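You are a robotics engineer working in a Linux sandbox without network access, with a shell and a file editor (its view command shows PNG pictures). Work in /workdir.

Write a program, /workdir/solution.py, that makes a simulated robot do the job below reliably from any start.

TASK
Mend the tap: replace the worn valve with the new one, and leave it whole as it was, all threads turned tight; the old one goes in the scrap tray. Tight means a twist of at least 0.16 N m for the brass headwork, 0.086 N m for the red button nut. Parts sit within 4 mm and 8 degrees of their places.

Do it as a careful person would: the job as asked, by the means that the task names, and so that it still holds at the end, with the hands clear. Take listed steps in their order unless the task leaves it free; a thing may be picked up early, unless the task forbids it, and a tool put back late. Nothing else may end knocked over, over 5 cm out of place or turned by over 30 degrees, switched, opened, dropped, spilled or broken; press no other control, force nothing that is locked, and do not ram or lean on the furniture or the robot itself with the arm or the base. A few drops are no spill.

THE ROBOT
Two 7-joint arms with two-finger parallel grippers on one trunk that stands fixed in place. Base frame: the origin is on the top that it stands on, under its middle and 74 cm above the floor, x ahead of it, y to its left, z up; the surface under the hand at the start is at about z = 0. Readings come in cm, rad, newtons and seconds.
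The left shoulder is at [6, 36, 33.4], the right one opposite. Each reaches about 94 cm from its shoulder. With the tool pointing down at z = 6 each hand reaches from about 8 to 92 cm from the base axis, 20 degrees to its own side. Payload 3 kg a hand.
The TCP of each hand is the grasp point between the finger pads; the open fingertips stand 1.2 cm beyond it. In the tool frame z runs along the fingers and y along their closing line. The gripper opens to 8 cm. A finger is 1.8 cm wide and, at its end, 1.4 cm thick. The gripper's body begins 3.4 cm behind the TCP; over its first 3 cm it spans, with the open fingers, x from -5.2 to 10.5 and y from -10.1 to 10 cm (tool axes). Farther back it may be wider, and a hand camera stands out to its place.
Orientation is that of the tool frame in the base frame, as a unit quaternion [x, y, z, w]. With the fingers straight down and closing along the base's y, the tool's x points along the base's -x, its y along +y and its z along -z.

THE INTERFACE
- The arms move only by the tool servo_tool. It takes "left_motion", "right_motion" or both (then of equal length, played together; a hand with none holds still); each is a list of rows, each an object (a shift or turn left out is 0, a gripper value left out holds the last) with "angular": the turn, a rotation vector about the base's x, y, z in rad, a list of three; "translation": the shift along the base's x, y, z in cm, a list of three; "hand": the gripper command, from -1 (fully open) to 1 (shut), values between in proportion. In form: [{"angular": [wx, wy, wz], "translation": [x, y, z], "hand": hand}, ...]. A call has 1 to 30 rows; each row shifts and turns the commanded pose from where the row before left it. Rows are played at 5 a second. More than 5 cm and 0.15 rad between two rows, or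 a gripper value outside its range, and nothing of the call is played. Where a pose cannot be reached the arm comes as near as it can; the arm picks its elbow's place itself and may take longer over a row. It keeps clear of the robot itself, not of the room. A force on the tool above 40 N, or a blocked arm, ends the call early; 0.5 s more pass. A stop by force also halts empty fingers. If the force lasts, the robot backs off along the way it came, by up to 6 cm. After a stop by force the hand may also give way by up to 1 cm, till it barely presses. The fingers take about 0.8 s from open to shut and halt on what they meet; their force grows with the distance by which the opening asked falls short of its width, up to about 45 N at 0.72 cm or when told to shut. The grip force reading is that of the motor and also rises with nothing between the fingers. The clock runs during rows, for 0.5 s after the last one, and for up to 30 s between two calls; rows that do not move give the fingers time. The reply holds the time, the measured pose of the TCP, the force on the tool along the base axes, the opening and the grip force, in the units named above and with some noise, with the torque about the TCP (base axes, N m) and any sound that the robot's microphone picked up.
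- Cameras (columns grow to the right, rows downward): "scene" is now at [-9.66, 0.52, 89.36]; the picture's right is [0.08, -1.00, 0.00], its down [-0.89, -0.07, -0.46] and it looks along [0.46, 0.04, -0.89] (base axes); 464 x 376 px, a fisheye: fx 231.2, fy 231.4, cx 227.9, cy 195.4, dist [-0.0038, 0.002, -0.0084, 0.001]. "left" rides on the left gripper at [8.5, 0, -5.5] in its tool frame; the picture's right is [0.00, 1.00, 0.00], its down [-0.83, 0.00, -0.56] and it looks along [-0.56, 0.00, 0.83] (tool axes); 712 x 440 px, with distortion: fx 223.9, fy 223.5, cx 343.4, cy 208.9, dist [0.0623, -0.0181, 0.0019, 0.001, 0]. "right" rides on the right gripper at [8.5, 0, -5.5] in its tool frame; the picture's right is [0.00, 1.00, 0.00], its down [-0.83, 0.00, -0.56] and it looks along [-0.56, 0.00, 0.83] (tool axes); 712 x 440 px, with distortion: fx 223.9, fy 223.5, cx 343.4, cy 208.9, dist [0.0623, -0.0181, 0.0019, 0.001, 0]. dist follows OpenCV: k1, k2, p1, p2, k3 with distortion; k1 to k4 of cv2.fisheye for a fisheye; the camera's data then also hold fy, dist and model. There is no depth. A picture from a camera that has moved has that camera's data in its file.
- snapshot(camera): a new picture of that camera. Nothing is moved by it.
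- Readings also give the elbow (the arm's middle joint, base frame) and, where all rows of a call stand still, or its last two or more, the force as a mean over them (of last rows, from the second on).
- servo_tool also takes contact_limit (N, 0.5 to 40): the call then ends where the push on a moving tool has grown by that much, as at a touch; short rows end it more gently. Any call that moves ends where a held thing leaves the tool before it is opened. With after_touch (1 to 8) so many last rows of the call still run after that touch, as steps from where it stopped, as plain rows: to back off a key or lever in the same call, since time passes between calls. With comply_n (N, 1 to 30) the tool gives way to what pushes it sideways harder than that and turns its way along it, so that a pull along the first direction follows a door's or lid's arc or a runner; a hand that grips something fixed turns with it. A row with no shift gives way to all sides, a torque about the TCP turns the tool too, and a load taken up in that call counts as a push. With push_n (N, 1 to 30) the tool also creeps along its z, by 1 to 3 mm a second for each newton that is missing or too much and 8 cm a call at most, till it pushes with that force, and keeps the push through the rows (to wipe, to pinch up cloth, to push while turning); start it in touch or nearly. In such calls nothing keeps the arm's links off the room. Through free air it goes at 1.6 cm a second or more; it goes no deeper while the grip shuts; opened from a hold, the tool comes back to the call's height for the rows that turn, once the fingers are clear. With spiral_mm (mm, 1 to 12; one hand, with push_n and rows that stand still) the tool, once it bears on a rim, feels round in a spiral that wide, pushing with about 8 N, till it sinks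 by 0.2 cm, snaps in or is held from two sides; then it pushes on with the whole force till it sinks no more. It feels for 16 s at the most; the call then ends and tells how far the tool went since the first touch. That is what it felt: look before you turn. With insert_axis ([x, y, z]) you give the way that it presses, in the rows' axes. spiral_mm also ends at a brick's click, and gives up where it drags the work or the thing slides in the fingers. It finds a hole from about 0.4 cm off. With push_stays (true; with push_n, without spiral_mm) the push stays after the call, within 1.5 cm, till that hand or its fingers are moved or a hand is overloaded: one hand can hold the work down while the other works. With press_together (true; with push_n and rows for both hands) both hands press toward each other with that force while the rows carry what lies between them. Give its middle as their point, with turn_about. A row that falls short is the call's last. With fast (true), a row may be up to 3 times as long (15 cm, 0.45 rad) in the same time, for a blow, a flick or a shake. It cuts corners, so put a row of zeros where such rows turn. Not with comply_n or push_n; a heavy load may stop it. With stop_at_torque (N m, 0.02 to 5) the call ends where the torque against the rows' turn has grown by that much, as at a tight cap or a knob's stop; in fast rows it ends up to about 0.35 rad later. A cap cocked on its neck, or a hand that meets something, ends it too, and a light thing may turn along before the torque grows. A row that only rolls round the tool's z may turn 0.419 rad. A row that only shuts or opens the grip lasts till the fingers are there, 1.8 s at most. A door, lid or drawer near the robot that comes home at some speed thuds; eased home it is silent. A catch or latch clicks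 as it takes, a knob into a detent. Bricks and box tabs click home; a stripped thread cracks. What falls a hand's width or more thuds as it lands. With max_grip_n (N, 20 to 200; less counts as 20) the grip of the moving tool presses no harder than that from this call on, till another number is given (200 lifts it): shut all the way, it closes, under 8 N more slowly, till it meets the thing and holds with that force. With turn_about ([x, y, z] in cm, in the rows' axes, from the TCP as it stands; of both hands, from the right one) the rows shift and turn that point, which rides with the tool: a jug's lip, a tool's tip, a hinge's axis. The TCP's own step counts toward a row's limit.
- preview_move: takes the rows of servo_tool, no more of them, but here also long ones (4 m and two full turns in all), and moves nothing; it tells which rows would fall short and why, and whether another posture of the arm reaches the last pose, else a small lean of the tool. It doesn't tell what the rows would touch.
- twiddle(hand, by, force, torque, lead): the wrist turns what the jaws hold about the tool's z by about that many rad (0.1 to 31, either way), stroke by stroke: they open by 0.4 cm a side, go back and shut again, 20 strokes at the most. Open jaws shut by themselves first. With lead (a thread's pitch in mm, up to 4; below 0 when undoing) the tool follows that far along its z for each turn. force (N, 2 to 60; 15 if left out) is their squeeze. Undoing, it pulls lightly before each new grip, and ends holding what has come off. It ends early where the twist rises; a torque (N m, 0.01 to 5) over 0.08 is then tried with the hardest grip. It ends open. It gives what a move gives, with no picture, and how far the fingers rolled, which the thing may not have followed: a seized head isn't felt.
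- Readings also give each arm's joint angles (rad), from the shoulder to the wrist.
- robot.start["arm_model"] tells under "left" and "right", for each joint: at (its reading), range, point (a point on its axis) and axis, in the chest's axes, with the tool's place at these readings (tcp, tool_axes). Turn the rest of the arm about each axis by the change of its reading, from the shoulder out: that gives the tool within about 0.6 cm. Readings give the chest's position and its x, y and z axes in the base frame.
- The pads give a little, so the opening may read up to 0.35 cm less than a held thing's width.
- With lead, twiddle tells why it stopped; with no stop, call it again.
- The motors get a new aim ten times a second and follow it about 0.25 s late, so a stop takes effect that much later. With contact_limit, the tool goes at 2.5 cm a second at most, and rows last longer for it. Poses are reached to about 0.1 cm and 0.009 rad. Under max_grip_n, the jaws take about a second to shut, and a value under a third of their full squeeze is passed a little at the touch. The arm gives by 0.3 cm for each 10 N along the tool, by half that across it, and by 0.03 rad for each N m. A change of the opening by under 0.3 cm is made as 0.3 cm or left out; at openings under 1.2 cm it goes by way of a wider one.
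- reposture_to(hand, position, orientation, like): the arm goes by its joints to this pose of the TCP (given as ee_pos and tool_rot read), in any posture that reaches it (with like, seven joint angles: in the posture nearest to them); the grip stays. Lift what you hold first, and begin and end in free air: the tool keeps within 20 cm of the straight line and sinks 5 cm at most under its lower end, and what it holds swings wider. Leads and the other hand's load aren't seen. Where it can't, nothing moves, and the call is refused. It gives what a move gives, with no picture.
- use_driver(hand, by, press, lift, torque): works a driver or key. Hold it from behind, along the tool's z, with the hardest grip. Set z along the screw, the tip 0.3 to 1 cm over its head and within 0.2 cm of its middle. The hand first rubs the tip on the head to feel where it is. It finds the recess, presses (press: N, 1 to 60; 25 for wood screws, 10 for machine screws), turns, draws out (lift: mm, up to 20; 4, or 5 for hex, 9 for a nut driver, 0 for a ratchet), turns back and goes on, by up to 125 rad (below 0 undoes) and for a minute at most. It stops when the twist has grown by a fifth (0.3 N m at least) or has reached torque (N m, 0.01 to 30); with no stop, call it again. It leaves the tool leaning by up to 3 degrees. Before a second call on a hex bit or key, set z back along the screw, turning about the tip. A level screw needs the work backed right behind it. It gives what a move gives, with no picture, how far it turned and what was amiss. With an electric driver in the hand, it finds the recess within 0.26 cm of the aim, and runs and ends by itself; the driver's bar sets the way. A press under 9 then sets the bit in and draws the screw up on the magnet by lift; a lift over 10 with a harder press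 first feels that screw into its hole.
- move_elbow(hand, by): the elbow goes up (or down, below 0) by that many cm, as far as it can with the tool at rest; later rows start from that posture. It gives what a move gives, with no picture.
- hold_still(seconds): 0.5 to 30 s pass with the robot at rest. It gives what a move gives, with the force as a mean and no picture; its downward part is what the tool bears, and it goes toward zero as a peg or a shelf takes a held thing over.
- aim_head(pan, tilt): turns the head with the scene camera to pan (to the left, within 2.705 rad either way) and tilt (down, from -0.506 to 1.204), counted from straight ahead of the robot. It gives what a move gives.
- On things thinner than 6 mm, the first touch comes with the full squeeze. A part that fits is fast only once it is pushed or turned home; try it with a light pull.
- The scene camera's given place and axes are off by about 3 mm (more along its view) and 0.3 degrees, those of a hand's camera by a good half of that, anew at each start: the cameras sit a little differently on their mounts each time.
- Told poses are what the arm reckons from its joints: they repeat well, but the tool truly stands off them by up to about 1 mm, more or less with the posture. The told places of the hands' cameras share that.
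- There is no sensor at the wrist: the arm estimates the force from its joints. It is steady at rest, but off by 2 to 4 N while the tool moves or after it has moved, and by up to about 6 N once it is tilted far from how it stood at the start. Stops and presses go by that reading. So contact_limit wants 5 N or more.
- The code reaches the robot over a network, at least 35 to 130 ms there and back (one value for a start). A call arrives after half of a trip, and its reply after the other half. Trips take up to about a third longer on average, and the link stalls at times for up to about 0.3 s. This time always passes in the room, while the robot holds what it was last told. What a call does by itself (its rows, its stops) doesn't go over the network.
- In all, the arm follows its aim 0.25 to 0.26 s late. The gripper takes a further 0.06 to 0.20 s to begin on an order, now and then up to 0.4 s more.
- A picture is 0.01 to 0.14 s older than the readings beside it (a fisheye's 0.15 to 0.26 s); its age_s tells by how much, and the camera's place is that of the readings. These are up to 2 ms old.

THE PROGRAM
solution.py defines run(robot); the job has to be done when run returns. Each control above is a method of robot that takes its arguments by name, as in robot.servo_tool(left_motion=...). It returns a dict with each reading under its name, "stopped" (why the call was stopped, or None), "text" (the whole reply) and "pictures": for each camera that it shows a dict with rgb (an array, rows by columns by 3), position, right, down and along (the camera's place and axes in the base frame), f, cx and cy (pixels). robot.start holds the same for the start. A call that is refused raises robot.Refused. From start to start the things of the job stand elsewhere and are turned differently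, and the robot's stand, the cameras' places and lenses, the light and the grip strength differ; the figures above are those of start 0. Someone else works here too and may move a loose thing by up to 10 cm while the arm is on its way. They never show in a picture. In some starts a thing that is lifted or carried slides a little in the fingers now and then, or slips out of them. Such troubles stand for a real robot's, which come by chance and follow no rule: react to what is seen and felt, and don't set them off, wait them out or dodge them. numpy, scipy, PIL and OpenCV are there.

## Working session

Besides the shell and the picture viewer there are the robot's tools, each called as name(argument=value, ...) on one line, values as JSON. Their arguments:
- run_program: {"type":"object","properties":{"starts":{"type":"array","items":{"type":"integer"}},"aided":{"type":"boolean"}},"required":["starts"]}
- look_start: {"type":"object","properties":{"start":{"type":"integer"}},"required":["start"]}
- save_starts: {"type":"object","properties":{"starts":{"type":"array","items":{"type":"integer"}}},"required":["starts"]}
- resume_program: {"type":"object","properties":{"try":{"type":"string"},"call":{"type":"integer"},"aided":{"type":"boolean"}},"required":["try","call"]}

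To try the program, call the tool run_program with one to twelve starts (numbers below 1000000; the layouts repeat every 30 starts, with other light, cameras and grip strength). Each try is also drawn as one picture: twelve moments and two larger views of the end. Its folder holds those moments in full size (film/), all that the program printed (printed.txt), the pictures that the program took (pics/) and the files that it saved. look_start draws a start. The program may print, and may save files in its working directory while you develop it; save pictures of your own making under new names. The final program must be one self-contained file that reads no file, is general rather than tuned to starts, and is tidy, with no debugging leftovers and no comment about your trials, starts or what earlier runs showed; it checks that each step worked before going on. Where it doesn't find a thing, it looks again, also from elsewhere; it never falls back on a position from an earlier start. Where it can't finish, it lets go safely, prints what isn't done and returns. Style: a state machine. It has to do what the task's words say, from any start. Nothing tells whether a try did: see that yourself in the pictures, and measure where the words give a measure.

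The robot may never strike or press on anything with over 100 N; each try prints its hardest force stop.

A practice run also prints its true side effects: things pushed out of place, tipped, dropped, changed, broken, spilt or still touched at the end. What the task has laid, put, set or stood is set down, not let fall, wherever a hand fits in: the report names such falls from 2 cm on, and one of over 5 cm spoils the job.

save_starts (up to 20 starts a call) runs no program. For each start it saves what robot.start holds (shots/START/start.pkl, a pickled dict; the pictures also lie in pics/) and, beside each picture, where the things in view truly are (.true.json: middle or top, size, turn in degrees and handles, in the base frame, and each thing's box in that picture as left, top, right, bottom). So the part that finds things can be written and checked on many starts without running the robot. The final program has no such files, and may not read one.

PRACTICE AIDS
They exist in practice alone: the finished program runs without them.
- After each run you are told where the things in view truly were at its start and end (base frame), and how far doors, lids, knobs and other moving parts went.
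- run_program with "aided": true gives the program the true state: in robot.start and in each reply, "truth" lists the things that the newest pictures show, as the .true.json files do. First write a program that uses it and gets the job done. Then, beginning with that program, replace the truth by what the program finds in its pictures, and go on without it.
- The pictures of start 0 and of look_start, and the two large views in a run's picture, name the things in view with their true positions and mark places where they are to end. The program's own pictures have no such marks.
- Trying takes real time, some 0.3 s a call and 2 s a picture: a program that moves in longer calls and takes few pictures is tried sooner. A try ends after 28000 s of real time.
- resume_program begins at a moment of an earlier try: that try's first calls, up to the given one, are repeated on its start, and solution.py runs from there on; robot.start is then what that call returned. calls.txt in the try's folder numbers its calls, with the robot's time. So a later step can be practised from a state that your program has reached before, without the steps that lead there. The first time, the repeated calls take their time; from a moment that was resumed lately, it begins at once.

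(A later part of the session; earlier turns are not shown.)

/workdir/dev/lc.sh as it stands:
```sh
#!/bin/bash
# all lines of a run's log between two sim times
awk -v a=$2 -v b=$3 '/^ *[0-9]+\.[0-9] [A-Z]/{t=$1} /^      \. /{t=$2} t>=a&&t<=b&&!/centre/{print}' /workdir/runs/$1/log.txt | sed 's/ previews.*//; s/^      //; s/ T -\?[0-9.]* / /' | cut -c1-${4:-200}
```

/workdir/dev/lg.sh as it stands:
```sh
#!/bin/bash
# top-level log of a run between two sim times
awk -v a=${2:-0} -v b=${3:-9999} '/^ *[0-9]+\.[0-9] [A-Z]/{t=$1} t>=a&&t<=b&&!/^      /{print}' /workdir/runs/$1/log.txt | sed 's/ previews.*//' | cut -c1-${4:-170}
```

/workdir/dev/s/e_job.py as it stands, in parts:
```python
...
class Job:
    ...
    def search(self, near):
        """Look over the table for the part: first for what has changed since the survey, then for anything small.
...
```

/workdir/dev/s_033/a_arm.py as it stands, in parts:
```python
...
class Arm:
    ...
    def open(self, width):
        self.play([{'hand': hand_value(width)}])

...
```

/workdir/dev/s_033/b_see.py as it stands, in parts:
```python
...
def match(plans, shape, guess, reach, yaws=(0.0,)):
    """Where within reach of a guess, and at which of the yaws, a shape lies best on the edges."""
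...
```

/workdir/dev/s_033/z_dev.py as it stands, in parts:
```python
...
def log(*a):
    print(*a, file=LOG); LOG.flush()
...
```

run_program(starts=[63,64,66,67,68,69,70,71], aided=true)

```text
start 63: the program ran to its end; ended at 1096 s after 745 calls; force stops 0; side effects: none; picture: runs/034_start63/film.png
truly, at the start (base frame, cm): pillar tap middle [25.1, 14.5, 4.8], turned -17.0 degrees; new valve middle [27.7, 30.8, 1.7], turned 120.0 degrees; bell cover middle [25.5, 15.9, 11.0], turned -17.0 degrees; cross handle middle [25.5, 15.9, 14.4], turned -17.0 degrees; scrap top [34.6, -17.1, 0.4], turned -98.0 degrees; tap leaflet middle [53.5, 50.9, 13.3], turned -90.0 degrees; orange t-shirt middle [64.3, 13.9, 3.6], its own corners (two of the hem, then the upper outer ends) [[56.4, 13.5, 0.5], [63.6, 14.3, 0.5], [69.2, 4.1, 0.5], [58.8, 21.6, 0.5]], the middle of its top edge [72.7, 11.6, 0.9], 21% lying open; white washing tub middle [64.0, 13.0, 4.5], turned -90.0 degrees
truly, at the end (base frame, cm): pillar tap middle [25.1, 14.5, 4.8], turned -17.0 degrees; new valve middle [25.6, 15.9, 9.8], turned 120.0 degrees; bell cover middle [25.5, 16.0, 11.0], turned -7.0 degrees; black spindle collar middle [25.6, 15.9, 13.1], turned -21.0 degrees; cross handle middle [25.5, 15.9, 14.4], turned -20.0 degrees; red button nut middle [25.5, 15.9, 15.6], turned 50.0 degrees; worn valve middle [36.2, -16.4, 2.1], turned -47.0 degrees; scrap top [34.6, -17.1, 0.4], turned -98.0 degrees; scrap tray middle [34.6, -17.1, 1.3], turned -98.0 degrees; tap leaflet middle [53.5, 50.9, 13.3], turned -90.0 degrees
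cross handle: injected drop
cross handle: looking for it
brass headwork: injected drop
brass headwork: looking for it
brass headwork: it is not between the fingers
brass headwork: looking for it
bell cover: injected drop
bell cover: looking for it
The tap is mended and the worn valve is in the scrap tray.

start 64: the program ran to its end; ended at 2386 s after 1614 calls; force stops 0; side effects: none; picture: runs/034_start64/film.png
truly, at the start (base frame, cm): pillar tap middle [29.4, 15.2, 4.8], turned -114.0 degrees; new valve middle [22.7, 35.0, 2.6], turned -89.0 degrees; bell cover middle [30.8, 14.6, 11.0], turned -114.0 degrees; black spindle collar middle [30.8, 14.6, 13.1], turned -114.0 degrees; cross handle middle [30.8, 14.6, 14.4], turned -114.0 degrees; red button nut middle [30.8, 14.6, 15.6], turned -114.0 degrees; scrap top [23.7, -16.5, 0.4], turned -78.0 degrees; tap leaflet middle [43.1, 52.2, 13.3], turned -87.0 degrees; orange t-shirt middle [54.3, 13.9, 3.6], its own corners (two of the hem, then the upper outer ends) [[46.4, 13.5, 0.5], [53.6, 14.3, 0.5], [59.2, 4.1, 0.5], [48.8, 21.6, 0.5]], the middle of its top edge [62.7, 11.6, 0.9], 21% lying open; white washing tub middle [54.0, 13.0, 4.5], turned -90.0 degrees; spares board middle [22.7, 35.0, 0.5], turned -89.0 degrees
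truly, at the end (base frame, cm): pillar tap middle [29.4, 15.2, 4.8], turned -114.0 degrees; new valve middle [30.9, 14.5, 9.8], turned -90.0 degrees; bell cover middle [40.6, -29.4, 1.5], turned -114.0 degrees; black spindle collar middle [47.5, -22.4, 0.6], turned -133.0 degrees; cross handle middle [39.7, -15.4, 0.7], turned -143.0 degrees; brass headwork middle [31.6, -4.6, 1.3], turned -135.0 degrees; red button nut middle [27.7, -1.4, 0.6], turned -45.0 degrees; worn valve middle [25.7, -14.3, 2.1], turned -84.0 degrees; scrap top [23.7, -16.5, 0.4], turned -78.0 degrees; tap leaflet middle [43.1, 52.2, 13.3], turned -87.0 degrees; scrap tray middle [23.7, -16.5, 1.3], turned -78.0 degrees
brass headwork: injected drop
brass headwork: looking for it
brass headwork: injected drop
spindle collar: looking for it
brass headwork: looking for it
spindle collar: looking for it
brass headwork: looking for it
spindle collar: looking for it
brass headwork: looking for it
brass headwork: looking for it
brass headwork: looking for it
brass headwork: looking for it
brass headwork: looking for it
brass headwork: looking for it
brass headwork: looking for it
brass headwork: looking for it
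brass headwork: looking for it
brass headwork: looking for it
brass headwork: looking for it
brass headwork: looking for it
brass headwork: looking for it
brass headwork: looking for it
brass headwork: looking for it
brass headwork: looking for it
Not done: the brass headwork is not fitted, the bell cover is not fitted, the spindle collar is not fitted, the cross handle is not fitted, the red button nut is not fitted

start 66: the program ran to its end; ended at 1267 s after 840 calls; force stops 1, the hardest at 40 N; side effects: none; picture: runs/034_start66/film.png
truly, at the start (base frame, cm): pillar tap middle [17.2, 16.4, 4.8], turned -108.0 degrees; new valve middle [22.0, 32.0, 2.6], turned -90.0 degrees; bell cover middle [18.7, 15.9, 11.0], turned -108.0 degrees; cross handle middle [18.7, 15.9, 14.4], turned -108.0 degrees; scrap top [27.0, -19.7, 0.4], turned -60.0 degrees; orange t-shirt middle [54.3, 8.9, 3.6], its own corners (two of the hem, then the upper outer ends) [[46.4, 8.5, 0.5], [53.6, 9.3, 0.5], [59.2, -0.9, 0.5], [48.8, 16.6, 0.5]], the middle of its top edge [62.7, 6.6, 0.9], 21% lying open; white washing tub middle [54.0, 8.0, 4.5], turned -90.0 degrees; tap leaflet middle [43.8, 48.4, 13.3], turned -86.0 degrees
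truly, at the end (base frame, cm): pillar tap middle [17.2, 16.4, 4.8], turned -108.0 degrees; new valve middle [18.7, 15.9, 9.8], turned -70.0 degrees; bell cover middle [18.7, 15.9, 11.0], turned -28.0 degrees; cross handle middle [18.6, 15.9, 14.4], turned -106.0 degrees; worn valve middle [28.3, -19.6, 2.1], turned -168.0 degrees; scrap top [26.5, -19.7, 0.4], turned -58.0 degrees; scrap tray middle [26.5, -19.7, 1.3], turned -58.0 degrees; tap leaflet middle [43.8, 48.4, 13.3], turned -86.0 degrees
bell cover: injected drop
cross handle: looking for it
bell cover: looking for it
worn valve: injected drop
worn valve: looking for it
new valve: injected drop
new valve: looking for it
bell cover: looking for it
The tap is mended and the worn valve is in the scrap tray.

start 67: the program ran to its end; ended at 1958 s after 2753 calls; force stops 0; side effects: none; picture: runs/034_start67/film.png
truly, at the start (base frame, cm): pillar tap middle [21.9, 17.0, 4.8], turned -138.0 degrees; bell cover middle [22.9, 15.9, 11.0], turned -138.0 degrees; cross handle middle [22.9, 15.9, 14.4], turned -138.0 degrees; scrap top [24.3, -15.3, 0.4], turned -73.0 degrees; tap leaflet middle [42.1, 54.1, 13.3], turned -90.0 degrees; orange t-shirt middle [54.3, 13.9, 3.6], its own corners (two of the hem, then the upper outer ends) [[46.4, 13.5, 0.5], [53.6, 14.3, 0.5], [59.2, 4.1, 0.5], [48.8, 21.6, 0.5]], the middle of its top edge [62.7, 11.6, 0.9], 21% lying open; white washing tub middle [54.0, 13.0, 4.5], turned -90.0 degrees
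truly, at the end (base frame, cm): pillar tap middle [21.9, 17.0, 4.8], turned -138.0 degrees; bell cover middle [22.9, 15.9, 11.0], turned -138.0 degrees; cross handle middle [22.9, 16.0, 14.4], turned -55.0 degrees; red button nut middle [41.4, 25.6, 0.9], turned 104.0 degrees; spares board middle [22.4, 36.5, 0.5], turned -86.0 degrees; tap leaflet middle [42.1, 54.1, 13.3], turned -90.0 degrees; orange t-shirt middle [54.3, 13.9, 3.6], its own corners (two of the hem, then the upper outer ends) [[46.4, 13.5, 0.5], [53.6, 14.3, 0.5], [59.2, 4.1, 0.5], [48.8, 21.6, 0.5]], the middle of its top edge [62.7, 11.6, 0.9], 21% lying open; white washing tub middle [54.0, 13.0, 4.5], turned -90.0 degrees
red button nut: injected drop
red button nut: looking for it
red button nut: the hand cannot get there
brass headwork: injected drop
spindle collar: looking for it
brass headwork: looking for it
spindle collar: injected drop
cross handle: looking for it
cross handle: stopped in row 3 (right hand): the held thing left the tool; the commanded pose is now the measured one
spindle collar: looking for it
cross handle: looking for it
red button nut: looking for it
red button nut: the hand cannot get there
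red button nut: the hand cannot get there
red button nut: the hand cannot get there
red button nut: the hand cannot get there
red button nut: looking for it
red button nut: the hand cannot get there
red button nut: looking for it
red button nut: the hand cannot get there
red button nut: looking for it
red button nut: it is not between the fingers
red button nut: the hand cannot get there
red button nut: looking for it
red button nut: it is not between the fingers
red button nut: the hand cannot get there
red button nut: looking for it
red button nut: it is not between the fingers
red button nut: looking for it
red button nut: it is not between the fingers
Not done: the red button nut is not fitted

start 68: the program ran to its end; ended at 1025 s after 754 calls; force stops 0; side effects: none; picture: runs/034_start68/film.png
truly, at the start (base frame, cm): pillar tap middle [26.3, 15.8, 4.8], turned -54.0 degrees; new valve middle [27.0, 42.0, 2.6], turned -90.0 degrees; bell cover middle [27.5, 16.6, 11.0], turned -54.0 degrees; black spindle collar middle [27.5, 16.6, 13.1], turned -54.0 degrees; cross handle middle [27.5, 16.6, 14.4], turned -54.0 degrees; red button nut middle [27.5, 16.6, 15.6], turned -54.0 degrees; scrap top [28.1, -14.1, 0.4], turned -78.0 degrees; tap leaflet middle [49.4, 58.7, 13.3], turned -89.0 degrees; spares board middle [27.0, 42.0, 0.5], turned -90.0 degrees; orange t-shirt middle [59.3, 18.9, 3.6], its own corners (two of the hem, then the upper outer ends) [[51.4, 18.5, 0.5], [58.6, 19.3, 0.5], [64.2, 9.1, 0.5], [53.8, 26.6, 0.5]], the middle of its top edge [67.7, 16.6, 0.9], 21% lying open; white washing tub middle [59.0, 18.0, 4.5], turned -90.0 degrees
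truly, at the end (base frame, cm): pillar tap middle [26.3, 15.8, 4.8], turned -54.0 degrees; new valve middle [27.5, 16.6, 9.8], turned -99.0 degrees; bell cover middle [27.5, 16.7, 11.0], turned -57.0 degrees; black spindle collar middle [27.5, 16.6, 13.1], turned -83.0 degrees; cross handle middle [27.5, 16.7, 14.4], turned -54.0 degrees; red button nut middle [27.5, 16.6, 15.6], turned 91.0 degrees; worn valve middle [29.4, -13.1, 2.1], turned -53.0 degrees; scrap top [28.1, -14.1, 0.4], turned -78.0 degrees; scrap tray middle [28.1, -14.1, 1.3], turned -78.0 degrees; tap leaflet middle [49.4, 58.7, 13.3], turned -89.0 degrees
cross handle: injected drop
bell cover: injected drop
brass headwork: injected drop
brass headwork: looking for it
new valve: it is not between the fingers
new valve: looking for it
The tap is mended and the worn valve is in the scrap tray.

start 69: the program ran to its end; ended at 1330 s after 1537 calls; force stops 0; side effects: none; picture: runs/034_start69/film.png
truly, at the start (base frame, cm): pillar tap middle [20.2, 15.2, 4.8], turned -172.0 degrees; bell cover middle [20.4, 13.7, 11.0], turned -172.0 degrees; cross handle middle [20.4, 13.7, 14.4], turned -172.0 degrees; scrap top [27.5, -17.7, 0.4], turned -79.0 degrees; tap leaflet middle [44.2, 51.3, 13.3], turned -92.0 degrees; orange t-shirt middle [54.3, 13.9, 3.6], its own corners (two of the hem, then the upper outer ends) [[46.4, 13.5, 0.5], [53.6, 14.3, 0.5], [59.2, 4.1, 0.5], [48.8, 21.6, 0.5]], the middle of its top edge [62.7, 11.6, 0.9], 21% lying open; white washing tub middle [54.0, 13.0, 4.5], turned -90.0 degrees; spares board middle [22.0, 37.0, 0.5], turned -90.0 degrees
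truly, at the end (base frame, cm): 
bell cover: injected drop
bell cover: looking for it
brass headwork: injected drop
brass headwork: looking for it
bell cover: the hand cannot get there
bell cover: the hand cannot get there
bell cover: the hand cannot get there
bell cover: the hand cannot get there
bell cover: the hand cannot get there
Not done: the bell cover is not fitted, the spindle collar is not fitted, the cross handle is not fitted, the red button nut is not fitted

start 70: the program ran to its end; ended at 1028 s after 684 calls; force stops 0; side effects: none; picture: runs/034_start70/film.png
truly, at the start (base frame, cm): pillar tap middle [32.5, 6.6, 4.8], turned -110.0 degrees; new valve middle [32.0, 32.0, 2.6], turned -90.0 degrees; bell cover middle [33.9, 6.1, 11.0], turned -110.0 degrees; black spindle collar middle [33.9, 6.1, 13.1], turned -110.0 degrees; cross handle middle [33.9, 6.1, 14.4], turned -110.0 degrees; red button nut middle [33.9, 6.1, 15.6], turned -110.0 degrees; scrap top [35.6, -20.7, 0.4], turned -81.0 degrees; orange t-shirt middle [64.3, 8.9, 3.6], its own corners (two of the hem, then the upper outer ends) [[56.4, 8.5, 0.5], [63.6, 9.3, 0.5], [69.2, -0.9, 0.5], [58.8, 16.6, 0.5]], the middle of its top edge [72.7, 6.6, 0.9], 21% lying open; tap leaflet middle [53.8, 47.0, 13.3], turned -90.0 degrees; white washing tub middle [64.0, 8.0, 4.5], turned -90.0 degrees
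truly, at the end (base frame, cm): pillar tap middle [32.5, 6.6, 4.8], turned -110.0 degrees; new valve middle [33.9, 6.1, 9.8], turned -90.0 degrees; bell cover middle [45.7, -32.9, 1.5], turned -110.0 degrees; black spindle collar middle [33.8, 21.0, 0.6], turned -109.0 degrees; cross handle middle [50.7, -21.0, 0.7], turned -170.0 degrees; brass headwork middle [39.3, -13.6, 1.0], turned 80.0 degrees; red button nut middle [27.8, -7.9, 0.6], turned -35.0 degrees; worn valve middle [37.3, -19.7, 2.1], turned 57.0 degrees; scrap top [35.5, -21.7, 0.4], turned -82.0 degrees; scrap tray middle [35.5, -21.7, 1.3], turned -82.0 degrees; tap leaflet middle [53.8, 47.0, 13.3], turned -90.0 degrees
worn valve: injected drop
worn valve: looking for it
brass headwork: injected drop
brass headwork: looking for it
brass headwork: the hand cannot get there
brass headwork: the hand cannot get there
brass headwork: the hand cannot get there
brass headwork: the hand cannot get there
brass headwork: looking for it
brass headwork: stopped in row 14 (right hand): the force on the tool changed by as much as was asked; the commanded pose now lies on the row's line, as far along as the tool got
brass headwork: looking for it
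brass headwork: stopped in row 14 (right hand): the force on the tool changed by as much as was asked; the commanded pose now lies on the row's line, as far along as the tool got
brass headwork: looking for it
brass headwork: stopped in row 14 (right hand): the force on the tool changed by as much as was asked; the commanded pose now lies on the row's line, as far along as the tool got
brass headwork: looking for it
brass headwork: stopped in row 14 (right hand): the force on the tool changed by as much as was asked; the commanded pose now lies on the row's line, as far along as the tool got
brass headwork: looking for it
brass headwork: it is not between the fingers
brass headwork: looking for it
brass headwork: it is not between the fingers
brass headwork: looking for it
brass headwork: it is not between the fingers
Not done: the brass headwork is not fitted, the bell cover is not fitted, the spindle collar is not fitted, the cross handle is not fitted, the red button nut is not fitted

start 71: the program ran to its end; ended at 2275 s after 1632 calls; force stops 0; side effects: none; picture: runs/034_start71/film.png
truly, at the start (base frame, cm): pillar tap middle [25.5, 23.6, 4.8], turned -119.0 degrees; new valve middle [27.5, 41.2, 2.6], turned -92.0 degrees; bell cover middle [26.8, 22.9, 11.0], turned -119.0 degrees; black spindle collar middle [26.8, 22.9, 13.1], turned -119.0 degrees; cross handle middle [26.8, 22.9, 14.4], turned -119.0 degrees; red button nut middle [26.8, 22.9, 15.6], turned -119.0 degrees; scrap top [29.1, -13.9, 0.4], turned -110.0 degrees; tap leaflet middle [49.1, 56.9, 13.3], turned -86.0 degrees; spares board middle [27.5, 41.2, 0.5], turned -92.0 degrees; orange t-shirt middle [59.3, 18.9, 3.6], its own corners (two of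 the hem, then the upper outer ends) [[51.4, 18.5, 0.5], [58.6, 19.3, 0.5], [64.2, 9.1, 0.5], [53.8, 26.6, 0.5]], the middle of its top edge [67.7, 16.6, 0.9], 21% lying open
truly, at the end (base frame, cm): pillar tap middle [25.5, 23.6, 4.8], turned -119.0 degrees; new valve middle [26.8, 22.9, 9.8], turned -92.0 degrees; bell cover middle [39.9, 2.9, 1.5], turned -161.0 degrees; black spindle collar middle [35.1, 10.9, 0.6], turned -61.0 degrees; cross handle middle [32.1, -3.5, 0.7], turned -175.0 degrees; brass headwork middle [35.6, -0.2, 1.0], turned 47.0 degrees; red button nut middle [27.8, 5.8, 0.6], turned -43.0 degrees; worn valve middle [30.3, -12.9, 2.1], turned -119.0 degrees; scrap top [29.1, -13.9, 0.4], turned -110.0 degrees; scrap tray middle [29.1, -13.9, 1.3], turned -110.0 degrees; tap leaflet middle [49.1, 56.9, 13.3], turned -86.0 degrees
bell cover: injected drop
brass headwork: injected drop
spindle collar: looking for it
spindle collar: the hand cannot get there
brass headwork: looking for it
brass headwork: looking for it
brass headwork: looking for it
brass headwork: looking for it
brass headwork: looking for it
brass headwork: looking for it
brass headwork: looking for it
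brass headwork: looking for it
brass headwork: looking for it
brass headwork: looking for it
brass headwork: looking for it
brass headwork: looking for it
brass headwork: looking for it
brass headwork: looking for it
brass headwork: looking for it
brass headwork: looking for it
brass headwork: looking for it
brass headwork: looking for it
brass headwork: looking for it
brass headwork: looking for it
brass headwork: looking for it
brass headwork: looking for it
Not done: the brass headwork is not fitted, the bell cover is not fitted, the spindle collar is not fitted, the cross handle is not fitted, the red button nut is not fitted
```

```bash
cd /workdir; dev/lg.sh 034_start64 0 3000 140 | awk '/INJECTED DROP brass/{c++} c>=2' | grep -v first_in_reach | head -36; echo; dev/lg.sh 034_start71 0 3000 140 | awk '/INJECTED DROP brass/{c++} c>=1' | grep -v first_in_reach | head -36
```

```text
   INJECTED DROP brass headwork [46.82, -23.61, 15.95] lean -0.38
   TROUBLE in fit : injected drop
 590.3 RECOVER brass headwork
 596.8 FIND spindle collar
   examine [46.7, -22.4] -> None | true [46.7, -22.5, 0.6] yaw -143.0 tilt 0
   examine [45.7, -29.8] -> None | true [46.7, -22.5, 0.6] yaw -143.0 tilt 0
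 627.8 FETCH spindle collar
 641.0 SET_DOWN spindle collar
 656.7 FIND bell cover
   examine [40.7, -29.4] -> [40.5, -29.47, 1.5] yaw 0 tilt 0 score 0.54 | true [40.6, -29.4, 1.5] yaw -114.0 tilt 0
 658.7 FIND cross handle
   examine [39.8, -15.5] -> [39.72, -15.47, 0.65] yaw 36 tilt 0 score 0.65 | true [39.7, -15.4, 0.7] yaw -143.0 tilt 0
 663.9 FIND brass headwork
   examine [46.8, -23.6] -> None | true [48.5, -34.1, 1.0] yaw -120.0 tilt 104
   examine [46.7, -22.5] -> None | true [48.5, -34.1, 1.0] yaw -120.0 tilt 104
 694.0 FETCH brass headwork
 709.9 SET_DOWN brass headwork
 721.7 FIND spindle collar
   examine [49.7, -32.4] -> None | true [46.7, -22.4, 0.6] yaw -142.0 tilt 0
   examine [49.6, -32.5] -> None | true [46.7, -22.4, 0.6] yaw -142.0 tilt 0
 766.1 FETCH spindle collar
 778.6 SET_DOWN spindle collar
 794.2 FIND brass headwork
   examine [46.7, -22.4] -> None | true [52.5, -37.2, 1.0] yaw -123.0 tilt 104
   examine [46.8, -22.5] -> None | true [52.5, -37.2, 1.0] yaw -123.0 tilt 104
 836.0 FETCH brass headwork
 851.9 SET_DOWN brass headwork
 872.8 FIND spindle collar
   examine [53.7, -35.4] -> None | true [48.6, -24.5, 0.6] yaw -141.0 tilt 0
   examine [53.8, -36.0] -> None | true [48.6, -24.5, 0.6] yaw -141.0 tilt 0
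 919.5 FETCH spindle collar
 932.2 SET_DOWN spindle collar
 954.8 FIND brass headwork
   examine [48.7, -24.4] -> None | true [31.6, -4.6, 1.3] yaw -135.0 tilt 90
   examine [48.6, -24.5] -> None | true [31.6, -4.6, 1.3] yaw -135.0 tilt 90
 998.0 FETCH brass headwork

   INJECTED DROP brass headwork [34.71, 8.15, 15.95] lean -0.18
   TROUBLE in fit : injected drop
 503.9 RECOVER brass headwork
 510.5 FIND spindle collar
   examine [34.8, 9.7] -> None | true [34.8, 9.7, 0.6] yaw -149.0 tilt 0
   examine [34.0, 1.2] -> None | true [34.8, 9.7, 0.6] yaw -149.0 tilt 0
   examine [27.7, 41.7] -> None | true [34.8, 9.7, 0.6] yaw -149.0 tilt 0
 554.3 FETCH spindle collar
   TROUBLE in fetch : the hand cannot get there
 564.3 RECOVER spindle collar
 568.6 FIND bell cover
   examine [39.8, 3.0] -> [40.01, 2.92, 1.5] yaw 4 tilt 0 score 0.90 | true [39.9, 2.9, 1.5] yaw -161.0 tilt 0
 571.9 FIND red button nut
   examine [27.8, 5.8] -> [27.87, 5.87, 0.6] yaw -3 tilt 0 score 1.11 | true [27.8, 5.8, 0.6] yaw -43.0 tilt 0
 577.0 FIND cross handle
   examine [32.7, -2.6] -> [32.18, -3.49, 0.65] yaw 4 tilt 0 score 0.69 | true [32.1, -3.5, 0.7] yaw -175.0 tilt 0
 580.9 FIND brass headwork
   examine [34.7, 8.2] -> None | true [35.6, -0.2, 1.0] yaw 47.0 tilt 103
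   examine [34.9, 9.6] -> None | true [35.6, -0.2, 1.0] yaw 47.0 tilt 103
   examine [27.7, 41.7] -> None | true [35.6, -0.2, 1.0] yaw 47.0 tilt 103 (old)
 628.4 FETCH brass headwork
 644.9 SET_DOWN brass headwork
 661.6 FIND brass headwork
   examine [35.9, 10.8] -> None | true [35.6, -0.2, 1.0] yaw 47.0 tilt 103
   examine [35.9, 10.9] -> None | true [35.6, -0.2, 1.0] yaw 47.0 tilt 103
   examine [27.7, 41.6] -> None | true [35.6, -0.2, 1.0] yaw 47.0 tilt 103 (old)
 710.2 FETCH brass headwork
 726.9 SET_DOWN brass headwork
 745.4 FIND brass headwork
   examine [44.9, -11.2] -> None | true [35.6, -0.2, 1.0] yaw 47.0 tilt 103
   examine [44.9, -11.2] -> None | true [35.6, -0.2, 1.0] yaw 47.0 tilt 103
 783.5 FETCH brass headwork
 800.0 SET_DOWN brass headwork
 817.6 FIND brass headwork
   examine [45.9, -11.2] -> None | true [35.6, -0.2, 1.0] yaw 47.0 tilt 103
   examine [45.9, -11.4] -> None | true [35.6, -0.2, 1.0] yaw 47.0 tilt 103
```

```bash
cd /workdir; dev/lg.sh 034_start69 0 3000 140 | awk '/INJECTED DROP bell/{c++} c>=1' | grep -v first_in_reach | grep -i -A3 "bell" | head -50; grep locate runs/034_start69/log.txt | head -7; echo; dev/lg.sh 034_start70 0 3000 140 | awk '/INJECTED DROP brass/{c++} c>=1' | head -56
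```

```text
   INJECTED DROP bell cover [30.13, 2.14, 19.4] lean -0.33
   TROUBLE in set_down : injected drop
 217.1 RECOVER bell cover
 222.6 FIND red button nut
   examine [28.4, -1.2] -> [28.42, -1.33, 0.6] yaw -1 tilt 0 score 1.09 | true [28.4, -1.3, 0.6] yaw -100.0 tilt 0 (old)
 225.8 FIND bell cover
   examine [30.1, 2.2] -> None | true [35.5, -8.2, 2.4] yaw -107.0 tilt 122 (old)
   examine [36.5, -5.9] -> [35.11, -6.13, 1.5] yaw 1 tilt 180 score 0.65 | true [35.5, -8.2, 2.4] yaw -107.0 tilt 122 (old)
 258.5 TAKE brass headwork
--
 339.7 FIND bell cover
   examine [35.1, -6.1] -> [35.07, -6.11, 1.5] yaw 0 tilt 180 score 0.71 | true [35.5, -8.2, 2.4] yaw -107.0 tilt 122 (old)
 349.1 FIND brass headwork
   examine [30.4, 2.2] -> None | true [20.4, 13.7, 12.3] yaw -172.0 tilt 0 (old)
--
 642.2 FIND bell cover
   examine [35.1, -6.1] -> [35.09, -6.16, 1.5] yaw 1 tilt 180 score 0.58 | true [35.1, -6.1, 1.5] yaw -109.0 tilt 180
 657.4 PICK bell cover
 672.3 SET_DOWN bell cover
 755.3 FIND bell cover
   examine [50.4, -28.2] -> [51.94, -28.19, 1.5] yaw -1 tilt 180 score 0.67 | true [52.0, -28.2, 1.5] yaw 72.0 tilt 180
 765.4 PICK bell cover
   TROUBLE in pick : the hand cannot get there
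 774.6 RECOVER bell cover
 784.2 FIND bell cover
   examine [51.9, -28.2] -> [51.97, -28.2, 1.5] yaw 2 tilt 180 score 0.71 | true [52.0, -28.2, 1.5] yaw 72.0 tilt 180
 797.0 FETCH bell cover
 810.4 SET_DOWN bell cover
 825.8 FIND bell cover
   examine [52.4, -23.2] -> [52.37, -23.28, 1.5] yaw -1 tilt 180 score 0.70 | true [52.4, -23.2, 1.5] yaw 72.0 tilt 180 (old)
 834.7 PICK bell cover
 847.7 SET_DOWN bell cover
 868.4 FIND bell cover
   examine [50.4, -27.2] -> [49.81, -30.2, 1.5] yaw 0 tilt 180 score 0.57 | true [49.7, -29.6, 1.8] yaw 80.0 tilt 159 (old)
 880.9 PICK bell cover
   TROUBLE in pick : the hand cannot get there
 887.4 RECOVER bell cover
 898.8 FIND bell cover
   examine [49.8, -30.2] -> [49.78, -30.24, 1.5] yaw 0 tilt 180 score 0.66 | true [49.7, -29.6, 1.8] yaw 80.0 tilt 159 (old)
 911.7 FETCH bell cover
 924.0 SET_DOWN bell cover
 939.3 FIND bell cover
   examine [52.4, -26.2] -> [52.4, -26.26, 1.5] yaw 1 tilt 180 score 0.68 | true [52.4, -26.2, 1.5] yaw 77.0 tilt 180
 948.1 PICK bell cover
   TROUBLE in pick : the hand cannot get there
 956.8 RECOVER bell cover
 969.1 FIND bell cover
   examine [52.4, -26.3] -> [52.42, -26.24, 1.5] yaw 0 tilt 180 score 0.71 | true [52.4, -26.2, 1.5] yaw 77.0 tilt 180
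 981.9 FETCH bell cover
 995.2 SET_DOWN bell cover
      locate PLATE [20.12, 13.67, 2.3] yaw 97 tilt 0 score 0.45
      locate BOARD [21.93, 36.93, 0.9] yaw 89 tilt 0 score 0.58
      locate BOARD [21.86, 36.86, 0.9] yaw 89 tilt 0 score 0.57
      locate TUB [53.35, 12.35, 9.0] yaw 0 tilt 0 score 0.64
      locate TUB [53.44, 12.45, 9.0] yaw 0 tilt 0 score 0.65
      locate LEAFLET [34.51, 51.51, 0.0] yaw -2 tilt 0 score 0.44
      locate LEAFLET [34.51, 51.51, 0.0] yaw -2 tilt 0 score 0.44

   INJECTED DROP brass headwork [40.61, -1.17, 15.98] lean -0.33
   TROUBLE in fit : injected drop
 468.4 RECOVER brass headwork
 474.0 FIND red button nut
   first_in_reach [23.76, -3.48, 8.6] yaw 2.30 lean 0.00
   examine [27.8, -7.9] -> [27.77, -7.97, 0.6] yaw -2 tilt 0 score 1.09 | true [27.8, -7.9, 0.6] yaw -35.0 tilt 0
 476.9 FIND brass headwork
   first_in_reach [36.62, 3.36, 11.35] yaw 2.30 lean 0.00
   examine [40.6, -1.1] -> None | true [39.6, -13.5, 1.0] yaw 80.0 tilt 103
   first_in_reach [42.34, -9.91, 11.35] yaw 0.60 lean 0.00
   first_in_reach [39.58, -13.52, 11.35] yaw 2.17 lean 0.00
   first_in_reach [39.58, -13.52, 11.35] yaw 3.74 lean 0.00
   examine [37.4, -13.3] -> [39.6, -13.53, 1.0] yaw 357 tilt 103 score 0.47 | true [39.6, -13.5, 1.0] yaw 80.0 tilt 103
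   first_in_reach [34.53, -12.83, 11.35] yaw 2.96 lean 0.00
   first_in_reach [39.62, -13.51, 11.35] yaw 1.39 lean 0.00
   first_in_reach [39.62, -13.51, 11.35] yaw -0.19 lean 0.00
   examine [40.4, -13.9] -> [39.58, -13.53, 1.0] yaw -2 tilt 103 score 0.48 | true [39.6, -13.5, 1.0] yaw 80.0 tilt 103
   first_in_reach [37.06, 35.85, 12.25] yaw 0.60 lean 0.00
   examine [32.1, 32.5] -> None | true [39.6, -13.5, 1.0] yaw 80.0 tilt 103 (old)
   first_in_reach [41.38, 12.65, 13.65] yaw 0.60 lean 0.00
   examine [36.4, 9.3] -> None | true [39.6, -13.5, 1.0] yaw 80.0 tilt 103
 530.3 PICK brass headwork
   TROUBLE in first_in_reach : the hand cannot get there
   TROUBLE in pick : the hand cannot get there
 536.2 RECOVER brass headwork
 540.1 FIND brass headwork
   first_in_reach [44.53, -10.15, 11.35] yaw 0.60 lean 0.00
   first_in_reach [39.58, -13.54, 11.35] yaw -0.97 lean 0.00
   first_in_reach [39.58, -13.54, 11.35] yaw 2.17 lean 0.00
   examine [39.6, -13.5] -> [39.59, -13.53, 1.0] yaw 357 tilt 103 score 0.50 | true [39.6, -13.5, 1.0] yaw 80.0 tilt 103
 551.9 FETCH brass headwork
   TROUBLE in first_in_reach : the hand cannot get there
   TROUBLE in fetch : the hand cannot get there
 559.4 RECOVER brass headwork
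 563.3 FIND brass headwork
   first_in_reach [36.22, -8.56, 11.35] yaw 2.17 lean 0.00
   first_in_reach [39.59, -13.46, 11.35] yaw 0.60 lean 0.00
   first_in_reach [39.59, -13.46, 11.35] yaw -0.97 lean 0.00
   examine [39.6, -13.5] -> [39.56, -13.49, 1.0] yaw 357 tilt 103 score 0.49 | true [39.6, -13.5, 1.0] yaw 80.0 tilt 103
 572.4 FETCH brass headwork
   TROUBLE in first_in_reach : the hand cannot get there
   TROUBLE in fetch : the hand cannot get there
 580.7 RECOVER brass headwork
 584.6 FIND brass headwork
   first_in_reach [45.22, -15.49, 11.35] yaw -0.34 lean 0.00
   first_in_reach [39.58, -13.5, 11.35] yaw 1.23 lean 0.00
   first_in_reach [39.58, -13.5, 11.35] yaw 2.80 lean 0.00
   examine [39.6, -13.5] -> [39.59, -13.53, 1.0] yaw -2 tilt 103 score 0.47 | true [39.6, -13.5, 1.0] yaw 80.0 tilt 103
 594.8 FETCH brass headwork
   TROUBLE in first_in_reach : the hand cannot get there
   TROUBLE in fetch : the hand cannot get there
 602.9 RECOVER brass headwork
 606.8 FIND brass headwork
   first_in_reach [33.93, -11.53, 11.35] yaw 2.80 lean 0.00
   first_in_reach [39.6, -13.47, 11.35] yaw 1.23 lean 0.00
   first_in_reach [39.6, -13.47, 11.35] yaw -0.34 lean 0.00
```

```bash
cd /workdir; dev/lc.sh 034_start69 657 776 170 | grep -v find_part | head -50; dev/lg.sh 034_start69 776 1330 120 | grep -A1 -E "PICK|SET_DOWN|FETCH" | grep -v "^--" | head -50
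```

```text
.  657.4 servo 24 [-1.0]  [35.23, -6.13, 9.47] F [0.3, 0.2, -0.6] w 7.98 q [0.8, 0.1, -0.0, 2.7, -0.0, 0.3, -2.0] 
   examine [35.1, -6.1] -> [35.09, -6.16, 1.5] yaw 1 tilt 180 score 0.58 | true [35.1, -6.1, 1.5] yaw -109.0 tilt 180
 657.4 PICK bell cover
   first_in_reach [35.09, -6.16, 1.9] yaw 0.03 lean 0.57
.  665.4 servo 22 [-0.44999999999999996]  [35.0, -6.13, 9.33] F [0.9, 0.3, 1.1] w 5.78 q [2.0, 0.6, -0.9, 2.3, 2.9, -0.2, -1.7] 
.  666.2 servo 1   [35.02, -6.17, 8.62] F [0.0, -0.2, 1.8] w 5.78 q [2.0, 0.6, -0.9, 2.3, 2.9, -0.2, -1.6] 
.  669.6 servo 14  {'contact_limit': 9} [35.11, -6.14, 1.9] F [-0.1, -0.3, 2.5] w 5.78 q [2.0, 0.9, -0.8, 2.3, 2.6, -0.0, -1.1] 
.  671.1 servo 1 [1.0] {'max_grip_n': 22} [35.11, -6.14, 1.85] F [0.0, -0.5, 2.2] w 4.18 q [2.0, 0.9, -0.8, 2.3, 2.6, -0.0, -1.1] 
.  672.3 servo 3   [35.09, -6.14, 3.35] F [-0.3, -1.1, 0.0] w 4.18 q [2.0, 0.8, -0.8, 2.4, 2.5, -0.0, -1.1] 
 672.3 SET_DOWN bell cover
   first_in_reach [50.07, -28.24, 2.2] yaw 3.17 lean -0.35
.  728.1 servo 4   [35.12, -6.19, 14.74] F [0.0, 0.1, 0.4] w 4.18 q [2.0, 0.4, -0.8, 2.4, 2.3, -0.3, -1.1] 
.  734.5 servo 25   [50.08, -28.22, 14.7] F [-1.0, -0.5, 0.9] w 4.18 q [1.3, 0.1, -1.1, 2.8, -0.2, -0.0, -2.8] 
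.  735.8 servo 2   [50.07, -28.17, 9.45] F [0.1, 0.6, 0.7] w 4.18 q [0.5, 0.2, -0.3, 2.8, 0.0, -0.2, -2.9] 
.  738.7 servo 12  {'contact_limit': 9} [50.04, -28.22, 3.69] F [-0.4, -0.8, 1.4] w 4.18 q [0.4, 0.4, -0.2, 2.7, -0.1, -0.3, -2.9] 
.  742.2 servo 16  {'contact_limit': 6} [50.12, -28.24, 2.07] F [-0.4, 0.0, 1.4] w 4.18 q [0.4, 0.5, -0.2, 2.7, -0.1, -0.4, -2.9] stopped in row 15 (right hand): the forc
.  743.0 servo 1   [50.12, -28.24, 2.07] F [-0.3, -0.1, 1.4] w 4.18 q [0.4, 0.5, -0.2, 2.7, -0.1, -0.4, -2.9] 
.  744.0 servo 1 [-0.3999999999999999]  [50.05, -28.24, 2.09] F [-0.7, -0.2, 2.4] w 5.57 q [0.4, 0.5, -0.2, 2.7, -0.1, -0.4, -2.9] 
.  745.3 servo 4   [50.0, -28.23, 8.81] F [0.0, 0.3, -0.3] w 5.57 q [0.5, 0.3, -0.3, 2.8, -0.1, -0.2, -2.9] 
.  746.4 servo 2   [50.03, -28.25, 13.71] F [0.2, -0.9, 1.2] w 5.57 q [1.0, 0.1, -0.8, 2.8, -0.0, -0.0, -2.9] 
.  750.1 servo 8   [36.1, -10.05, 28.01] F [0.3, -0.8, 1.4] w 5.57 q [2.9, 1.0, -2.0, 2.7, 0.9, 0.9, -3.1] 
.  755.3 repos 0  {'hand': 'right', 'position': [36.0, -10.0, 28.0], 'orientation': [-0.999897845785371, -0.014293284918958975, 0.0, -0.0], 'like': [0.714090698612158, -0
 755.3 FIND bell cover
   first_in_reach [46.05, -24.09, 9.5] yaw 2.38 lean 0.00
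.  757.4 servo 7 [-1.0]  [46.1, -24.18, 13.53] F [-0.5, 0.4, 0.9] w 7.97 q [0.5, 0.0, -0.2, 2.7, 0.0, 0.5, -2.1] 
.  758.4 servo 2   [46.06, -24.13, 9.51] F [-0.2, -0.7, 1.6] w 7.97 q [0.4, 0.1, -0.1, 2.7, 0.1, 0.3, -2.1] 
   first_in_reach [51.96, -28.18, 9.5] yaw 0.81 lean 0.00
.  762.3 servo 12 [-1.0]  [51.91, -28.2, 9.47] F [-0.4, 0.5, 0.4] w 7.97 q [0.6, 0.2, -0.4, 2.5, 0.2, 0.4, -0.8] 
   first_in_reach [51.96, -28.18, 9.5] yaw -0.76 lean 0.00
.  765.4 servo 12 [-1.0]  [51.99, -28.21, 9.51] F [0.0, 1.1, 0.7] w 7.97 q [0.9, 0.3, -0.7, 2.5, 0.4, 0.4, 0.6] 
   examine [50.4, -28.2] -> [51.94, -28.19, 1.5] yaw -1 tilt 180 score 0.67 | true [52.0, -28.2, 1.5] yaw 72.0 tilt 180
 765.4 PICK bell cover
   first_in_reach [51.94, -28.19, 1.9] yaw 0.50 lean 0.57
.  770.9 servo 11 [-0.44999999999999996]  [51.88, -28.21, 9.32] F [0.9, -0.5, 2.2] w 5.97 q [-0.2, 0.4, 0.2, 2.7, -0.5, -0.5, -0.1] 
.  771.7 servo 1   [51.95, -28.27, 8.65] F [0.4, 1.2, 3.2] w 5.97 q [-0.2, 0.4, 0.2, 2.7, -0.5, -0.5, -0.1] 
.  774.6 servo 14  {'contact_limit': 9} [51.97, -28.29, 3.68] F [-0.6, 0.0, 1.6] w 5.97 q [-0.5, 0.6, 0.5, 2.7, -0.0, -0.6, -0.6] 
   TROUBLE in pick : the hand cannot get there
 774.6 RECOVER bell cover
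.  775.4 servo 1   [51.98, -28.28, 3.71] F [0.6, 0.9, 2.2] w 5.97 q [-0.5, 0.6, 0.5, 2.7, -0.0, -0.6, -0.6] 
 797.0 FETCH bell cover
   first_in_reach [51.97, -28.2, 1.33] yaw 2.62 lean 0.00
 810.4 SET_DOWN bell cover
   first_in_reach [52.39, -23.23, 1.32] yaw 2.62 lean 0.00
 834.7 PICK bell cover
   first_in_reach [52.37, -23.28, 1.9] yaw 1.03 lean 0.57
 847.7 SET_DOWN bell cover
   first_in_reach [50.4, -26.83, 2.1] yaw 1.55 lean -1.05
 880.9 PICK bell cover
   first_in_reach [49.81, -30.2, 1.9] yaw 0.00 lean 0.57
 911.7 FETCH bell cover
   first_in_reach [49.78, -30.24, 1.33] yaw 2.62 lean 0.00
 924.0 SET_DOWN bell cover
   first_in_reach [52.39, -26.23, 1.32] yaw 2.62 lean 0.00
 948.1 PICK bell cover
   first_in_reach [52.4, -26.26, 1.9] yaw 0.55 lean 0.57
 981.9 FETCH bell cover
   first_in_reach [52.42, -26.24, 1.33] yaw -0.52 lean 0.00
 995.2 SET_DOWN bell cover
   first_in_reach [51.39, -25.23, 1.32] yaw -0.52 lean 0.00
1019.6 PICK bell cover
   first_in_reach [51.37, -25.19, 1.9] yaw 2.11 lean 0.57
1031.1 SET_DOWN bell cover
   first_in_reach [49.38, -25.83, 2.1] yaw 1.59 lean -1.05
1063.5 PICK bell cover
   first_in_reach [49.89, -29.06, 1.9] yaw 0.53 lean 0.57
1098.6 FETCH bell cover
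   first_in_reach [49.91, -29.11, 1.33] yaw -0.52 lean 0.00
1111.8 SET_DOWN bell cover
   first_in_reach [51.39, -26.23, 1.32] yaw -0.52 lean 0.00
1136.2 PICK bell cover
   first_in_reach [51.4, -26.28, 1.9] yaw 2.12 lean 0.57
1147.9 SET_DOWN bell cover
   first_in_reach [49.18, -28.89, 2.1] yaw 2.12 lean -1.05
1179.6 PICK bell cover
   first_in_reach [51.16, -31.58, 1.9] yaw -1.53 lean 0.57
1191.4 SET_DOWN bell cover
   first_in_reach [50.41, -27.63, 2.1] yaw -1.53 lean -1.05
1217.8 PICK bell cover
   first_in_reach [49.9, -24.5, 1.9] yaw 1.05 lean 0.57
1230.7 SET_DOWN bell cover
   first_in_reach [50.39, -24.83, 2.1] yaw 1.58 lean -1.05
1262.9 PICK bell cover
   first_in_reach [50.49, -28.06, 1.9] yaw 0.51 lean 0.57
1293.8 FETCH bell cover
   first_in_reach [50.5, -28.12, 1.33] yaw 2.62 lean 0.00
1307.1 SET_DOWN bell cover
   first_in_reach [52.39, -24.23, 1.32] yaw 2.62 lean 0.00
```

```bash
cd /workdir; python3 - <<'E'
import glob,re
n=0
for f in sorted(glob.glob('runs/0[123]*_start*/log.txt')):
    L=open(f).read().split('\n')
    if not any(l.startswith('END') for l in L): continue
    n+=1
    for i,l in enumerate(L):
        if l.startswith('      .') and 'held thing left' in l:
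            st=[x for x in L[:i] if re.match(r' *\d+\.\d [A-Z]',x)][-1]
            pos=re.search(r'\[(-?[\d.]+), (-?[\d.]+), (-?[\d.]+)\] F',l).groups()
            part=' '.join(st.split(' previews')[0].split()[2:])
            res=None; cur=None
            for x in L[i:]:
                if re.match(r' *\d+\.\d [A-Z]',x):
                    cur=x
                    if part in x and ('PICK' in x or 'TAKE' in x or 'FETCH' in x): break
                if x.startswith('   examine') and part in cur and '(old)' not in x: res=x.split('| true')[1]
            print(f.split('/')[1],st.split(' previews')[0].strip(),pos,'->',res)
print(n)
E
```

```text
025_start33 1177.5 FIND worn valve ('25.62', '16.1', '18.22') ->  [36.2, -16.3, 2.1] yaw -17.0 tilt 0
025_start44 230.8 SET_DOWN bell cover ('46.36', '-9.24', '19.38') -> None
029_start41 177.1 SET_DOWN spindle collar ('31.77', '7.85', '4.24') ->  [28.0, 6.8, 0.6] yaw -21.0 tilt 180
029_start44 705.9 FIT red button nut ('31.47', '6.66', '13.84') ->  [30.1, 6.7, 0.6] yaw 17.0 tilt 0
029_start56 443.5 RECOVER brass headwork ('31.24', '9.46', '14.74') -> None
031_start37 224.3 TAKE bell cover ('22.97', '15.87', '13.86') -> None
031_start42 392.1 TAKE bell cover ('20.17', '10.06', '13.78') -> None
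031_start42 690.4 SET_DOWN brass headwork ('42.7', '-16.92', '12.6') ->  [41.0, -19.1, 1.3] yaw -88.0 tilt 90
031_start53 646.3 FIT new valve ('37.93', '-36.95', '13.71') ->  [36.4, -40.1, 0.7] yaw -10.0 tilt 107
031_start53 913.2 SET_DOWN bell cover ('52.46', '-16.64', '15.24') ->  [58.2, -14.1, 1.5] yaw -59.0 tilt 180
032_start15 390.3 FIT brass headwork ('25.59', '-3.44', '14.22') ->  [25.7, -3.2, 3.3] yaw -112.0 tilt 0
032_start20 480.3 FETCH new valve ('23.15', '31.12', '2.37') ->  [41.1, -38.8, 1.7] yaw -15.0 tilt 0
032_start20 539.6 FIT new valve ('37.89', '-29.76', '15.47') ->  [39.6, -34.8, 1.7] yaw -12.0 tilt 0
033_start66 213.4 SET_DOWN bell cover ('26.22', '4.79', '19.38') ->  [34.9, 0.4, 1.5] yaw 60.0 tilt 180
034_start67 1176.3 SET_DOWN cross handle ('37.2', '-11.75', '13.8') ->  [30.0, 2.0, 0.7] yaw -109.0 tilt 0
50
```

```bash
cd /workdir; python3 - <<'E'
import glob,re
for f in sorted(glob.glob('runs/0[23]*_start*/log.txt')):
    L=open(f).read().split('\n'); cur=''; out=[]
    for x in L:
        if re.match(r' *\d+\.\d [A-Z]',x): cur=x
        if 'cover' not in cur: continue
        if x.startswith('   examine') and 'None' not in x: out.append('see%s/%s'%(re.search(r'tilt (\d+) score',x).group(1),x.split('tilt')[-1].strip().replace(' (old)','o')))
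        if x.startswith('   first_in_reach') and re.search('PICK|SET_DOWN|FETCH',cur): out.append(cur.split()[1][0]+x.split('lean')[1].strip()+'@'+x.split(']')[0].split()[-1])
    if any(re.match(r'see(90|11|180)',o) for o in out): print(f.split('/')[1],' '.join(out)[:420])
E
grep -n "cover" /workdir/shots/0/pics/*scene*.true.json | head -2 | cut -c1-300; ls /workdir/dev /workdir | head -80
```

```text
025_start44 S0.00@2.8 see180/177o
030_start37 S0.00@2.8 see180/85o
030_start38 S0.00@2.8 see180/180
030_start47 S0.00@2.8 see90/92
031_start34 S0.00@2.8 see90/21 see90/21 see114/21 P-0.06@3.03
031_start37 S0.00@2.8 see180/171o
031_start53 S0.00@2.8 see90/0 see0/0 see0/0 P0.40@2.8 S0.40@2.8 see0/180 see180/180 see180/180 see180/180 see180/180 see180/180 see180/180 see180/180 see180/180
033_start60 S0.00@2.8 see180/180 see180/180 P0.57@1.9 S-1.05@2.1 see180/180 P0.57@1.9 S-1.05@2.1 F0.00@1.33 see180/92o P0.57@1.9 S-1.05@2.1 see90/92 see90/92 P-0.83@2.05 S0.60@1.38 see0/0 P0.00@2.8
034_start66 S0.00@2.8 see180/180 see180/180 P0.50@1.9 S-1.05@2.06 see180/91o P0.57@1.9 S-1.05@2.1 see114/117 see114/117 P0.57@2.13 S-1.00@1.85 see0/0 P0.00@2.8
034_start69 S0.00@2.8 see180/122o see180/122o see180/180 P0.57@1.9 S-0.35@2.2 see180/180 P0.57@1.9 see180/180 F0.00@1.33 S0.00@1.32 see180/180o P0.57@1.9 S-1.05@2.1 see180/159o P0.57@1.9 see180/159o F0.00@1.33 S0.00@1.32 see180/180 P0.57@1.9 see180/180 F0.00@1.33 S0.00@1.32 see180/180o P0.57@1.9 S-1.05@2.1 see180/180 P0.57@1.9 see180/180 F0.00@1.33 S0.00@1.32 see180/180 P0.57@1.9 S-1.05@2.1 see180/180 P0.57@1.9 S-1.05@2.1 see180
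1:{"time_s": 0.0, "things": [{"name": "pillar tap", "centre": [21.2, 8.4, 4.8], "size": [14.0, 16.0, 9.5], "yaw": -124.0, "tilt": 0, "foot_top_z": [0.0, 9.5], "box": [187, 202, 238, 252]}, {"name": "new valve", "centre": [27.3, 26.7, 2.6], "size": [2.1, 2.1, 3.3], "yaw": -92.0, "tilt": 0, "foot_top_
/workdir:
__pycache__
dev
pics
runs
shots
solution.py
start0

/workdir/dev:
arm.py
base.py
cam.py
e1.py
e10.py
e11.py
e12.py
e13.py
e14.py
e15.py
e16.py
e17.py
e18.py
e2.py
e3.py
e4.py
e5.py
e6.py
e7.py
e8.py
e9.py
ed.py
j1.py
j2.py
lc.sh
lg.sh
lib0.py
lib1.py
match.py
mk.sh
mk2.sh
mont.py
pk.py
s
s_025
s_029
s_031
s_033
shapes.py
t_cal.py
t_fit.py
t_grip.py
t_look.py
t_post.py
t_prof.py
t_search.py
t_search2.py
t_sur.py
t_wide.py
view.py
```

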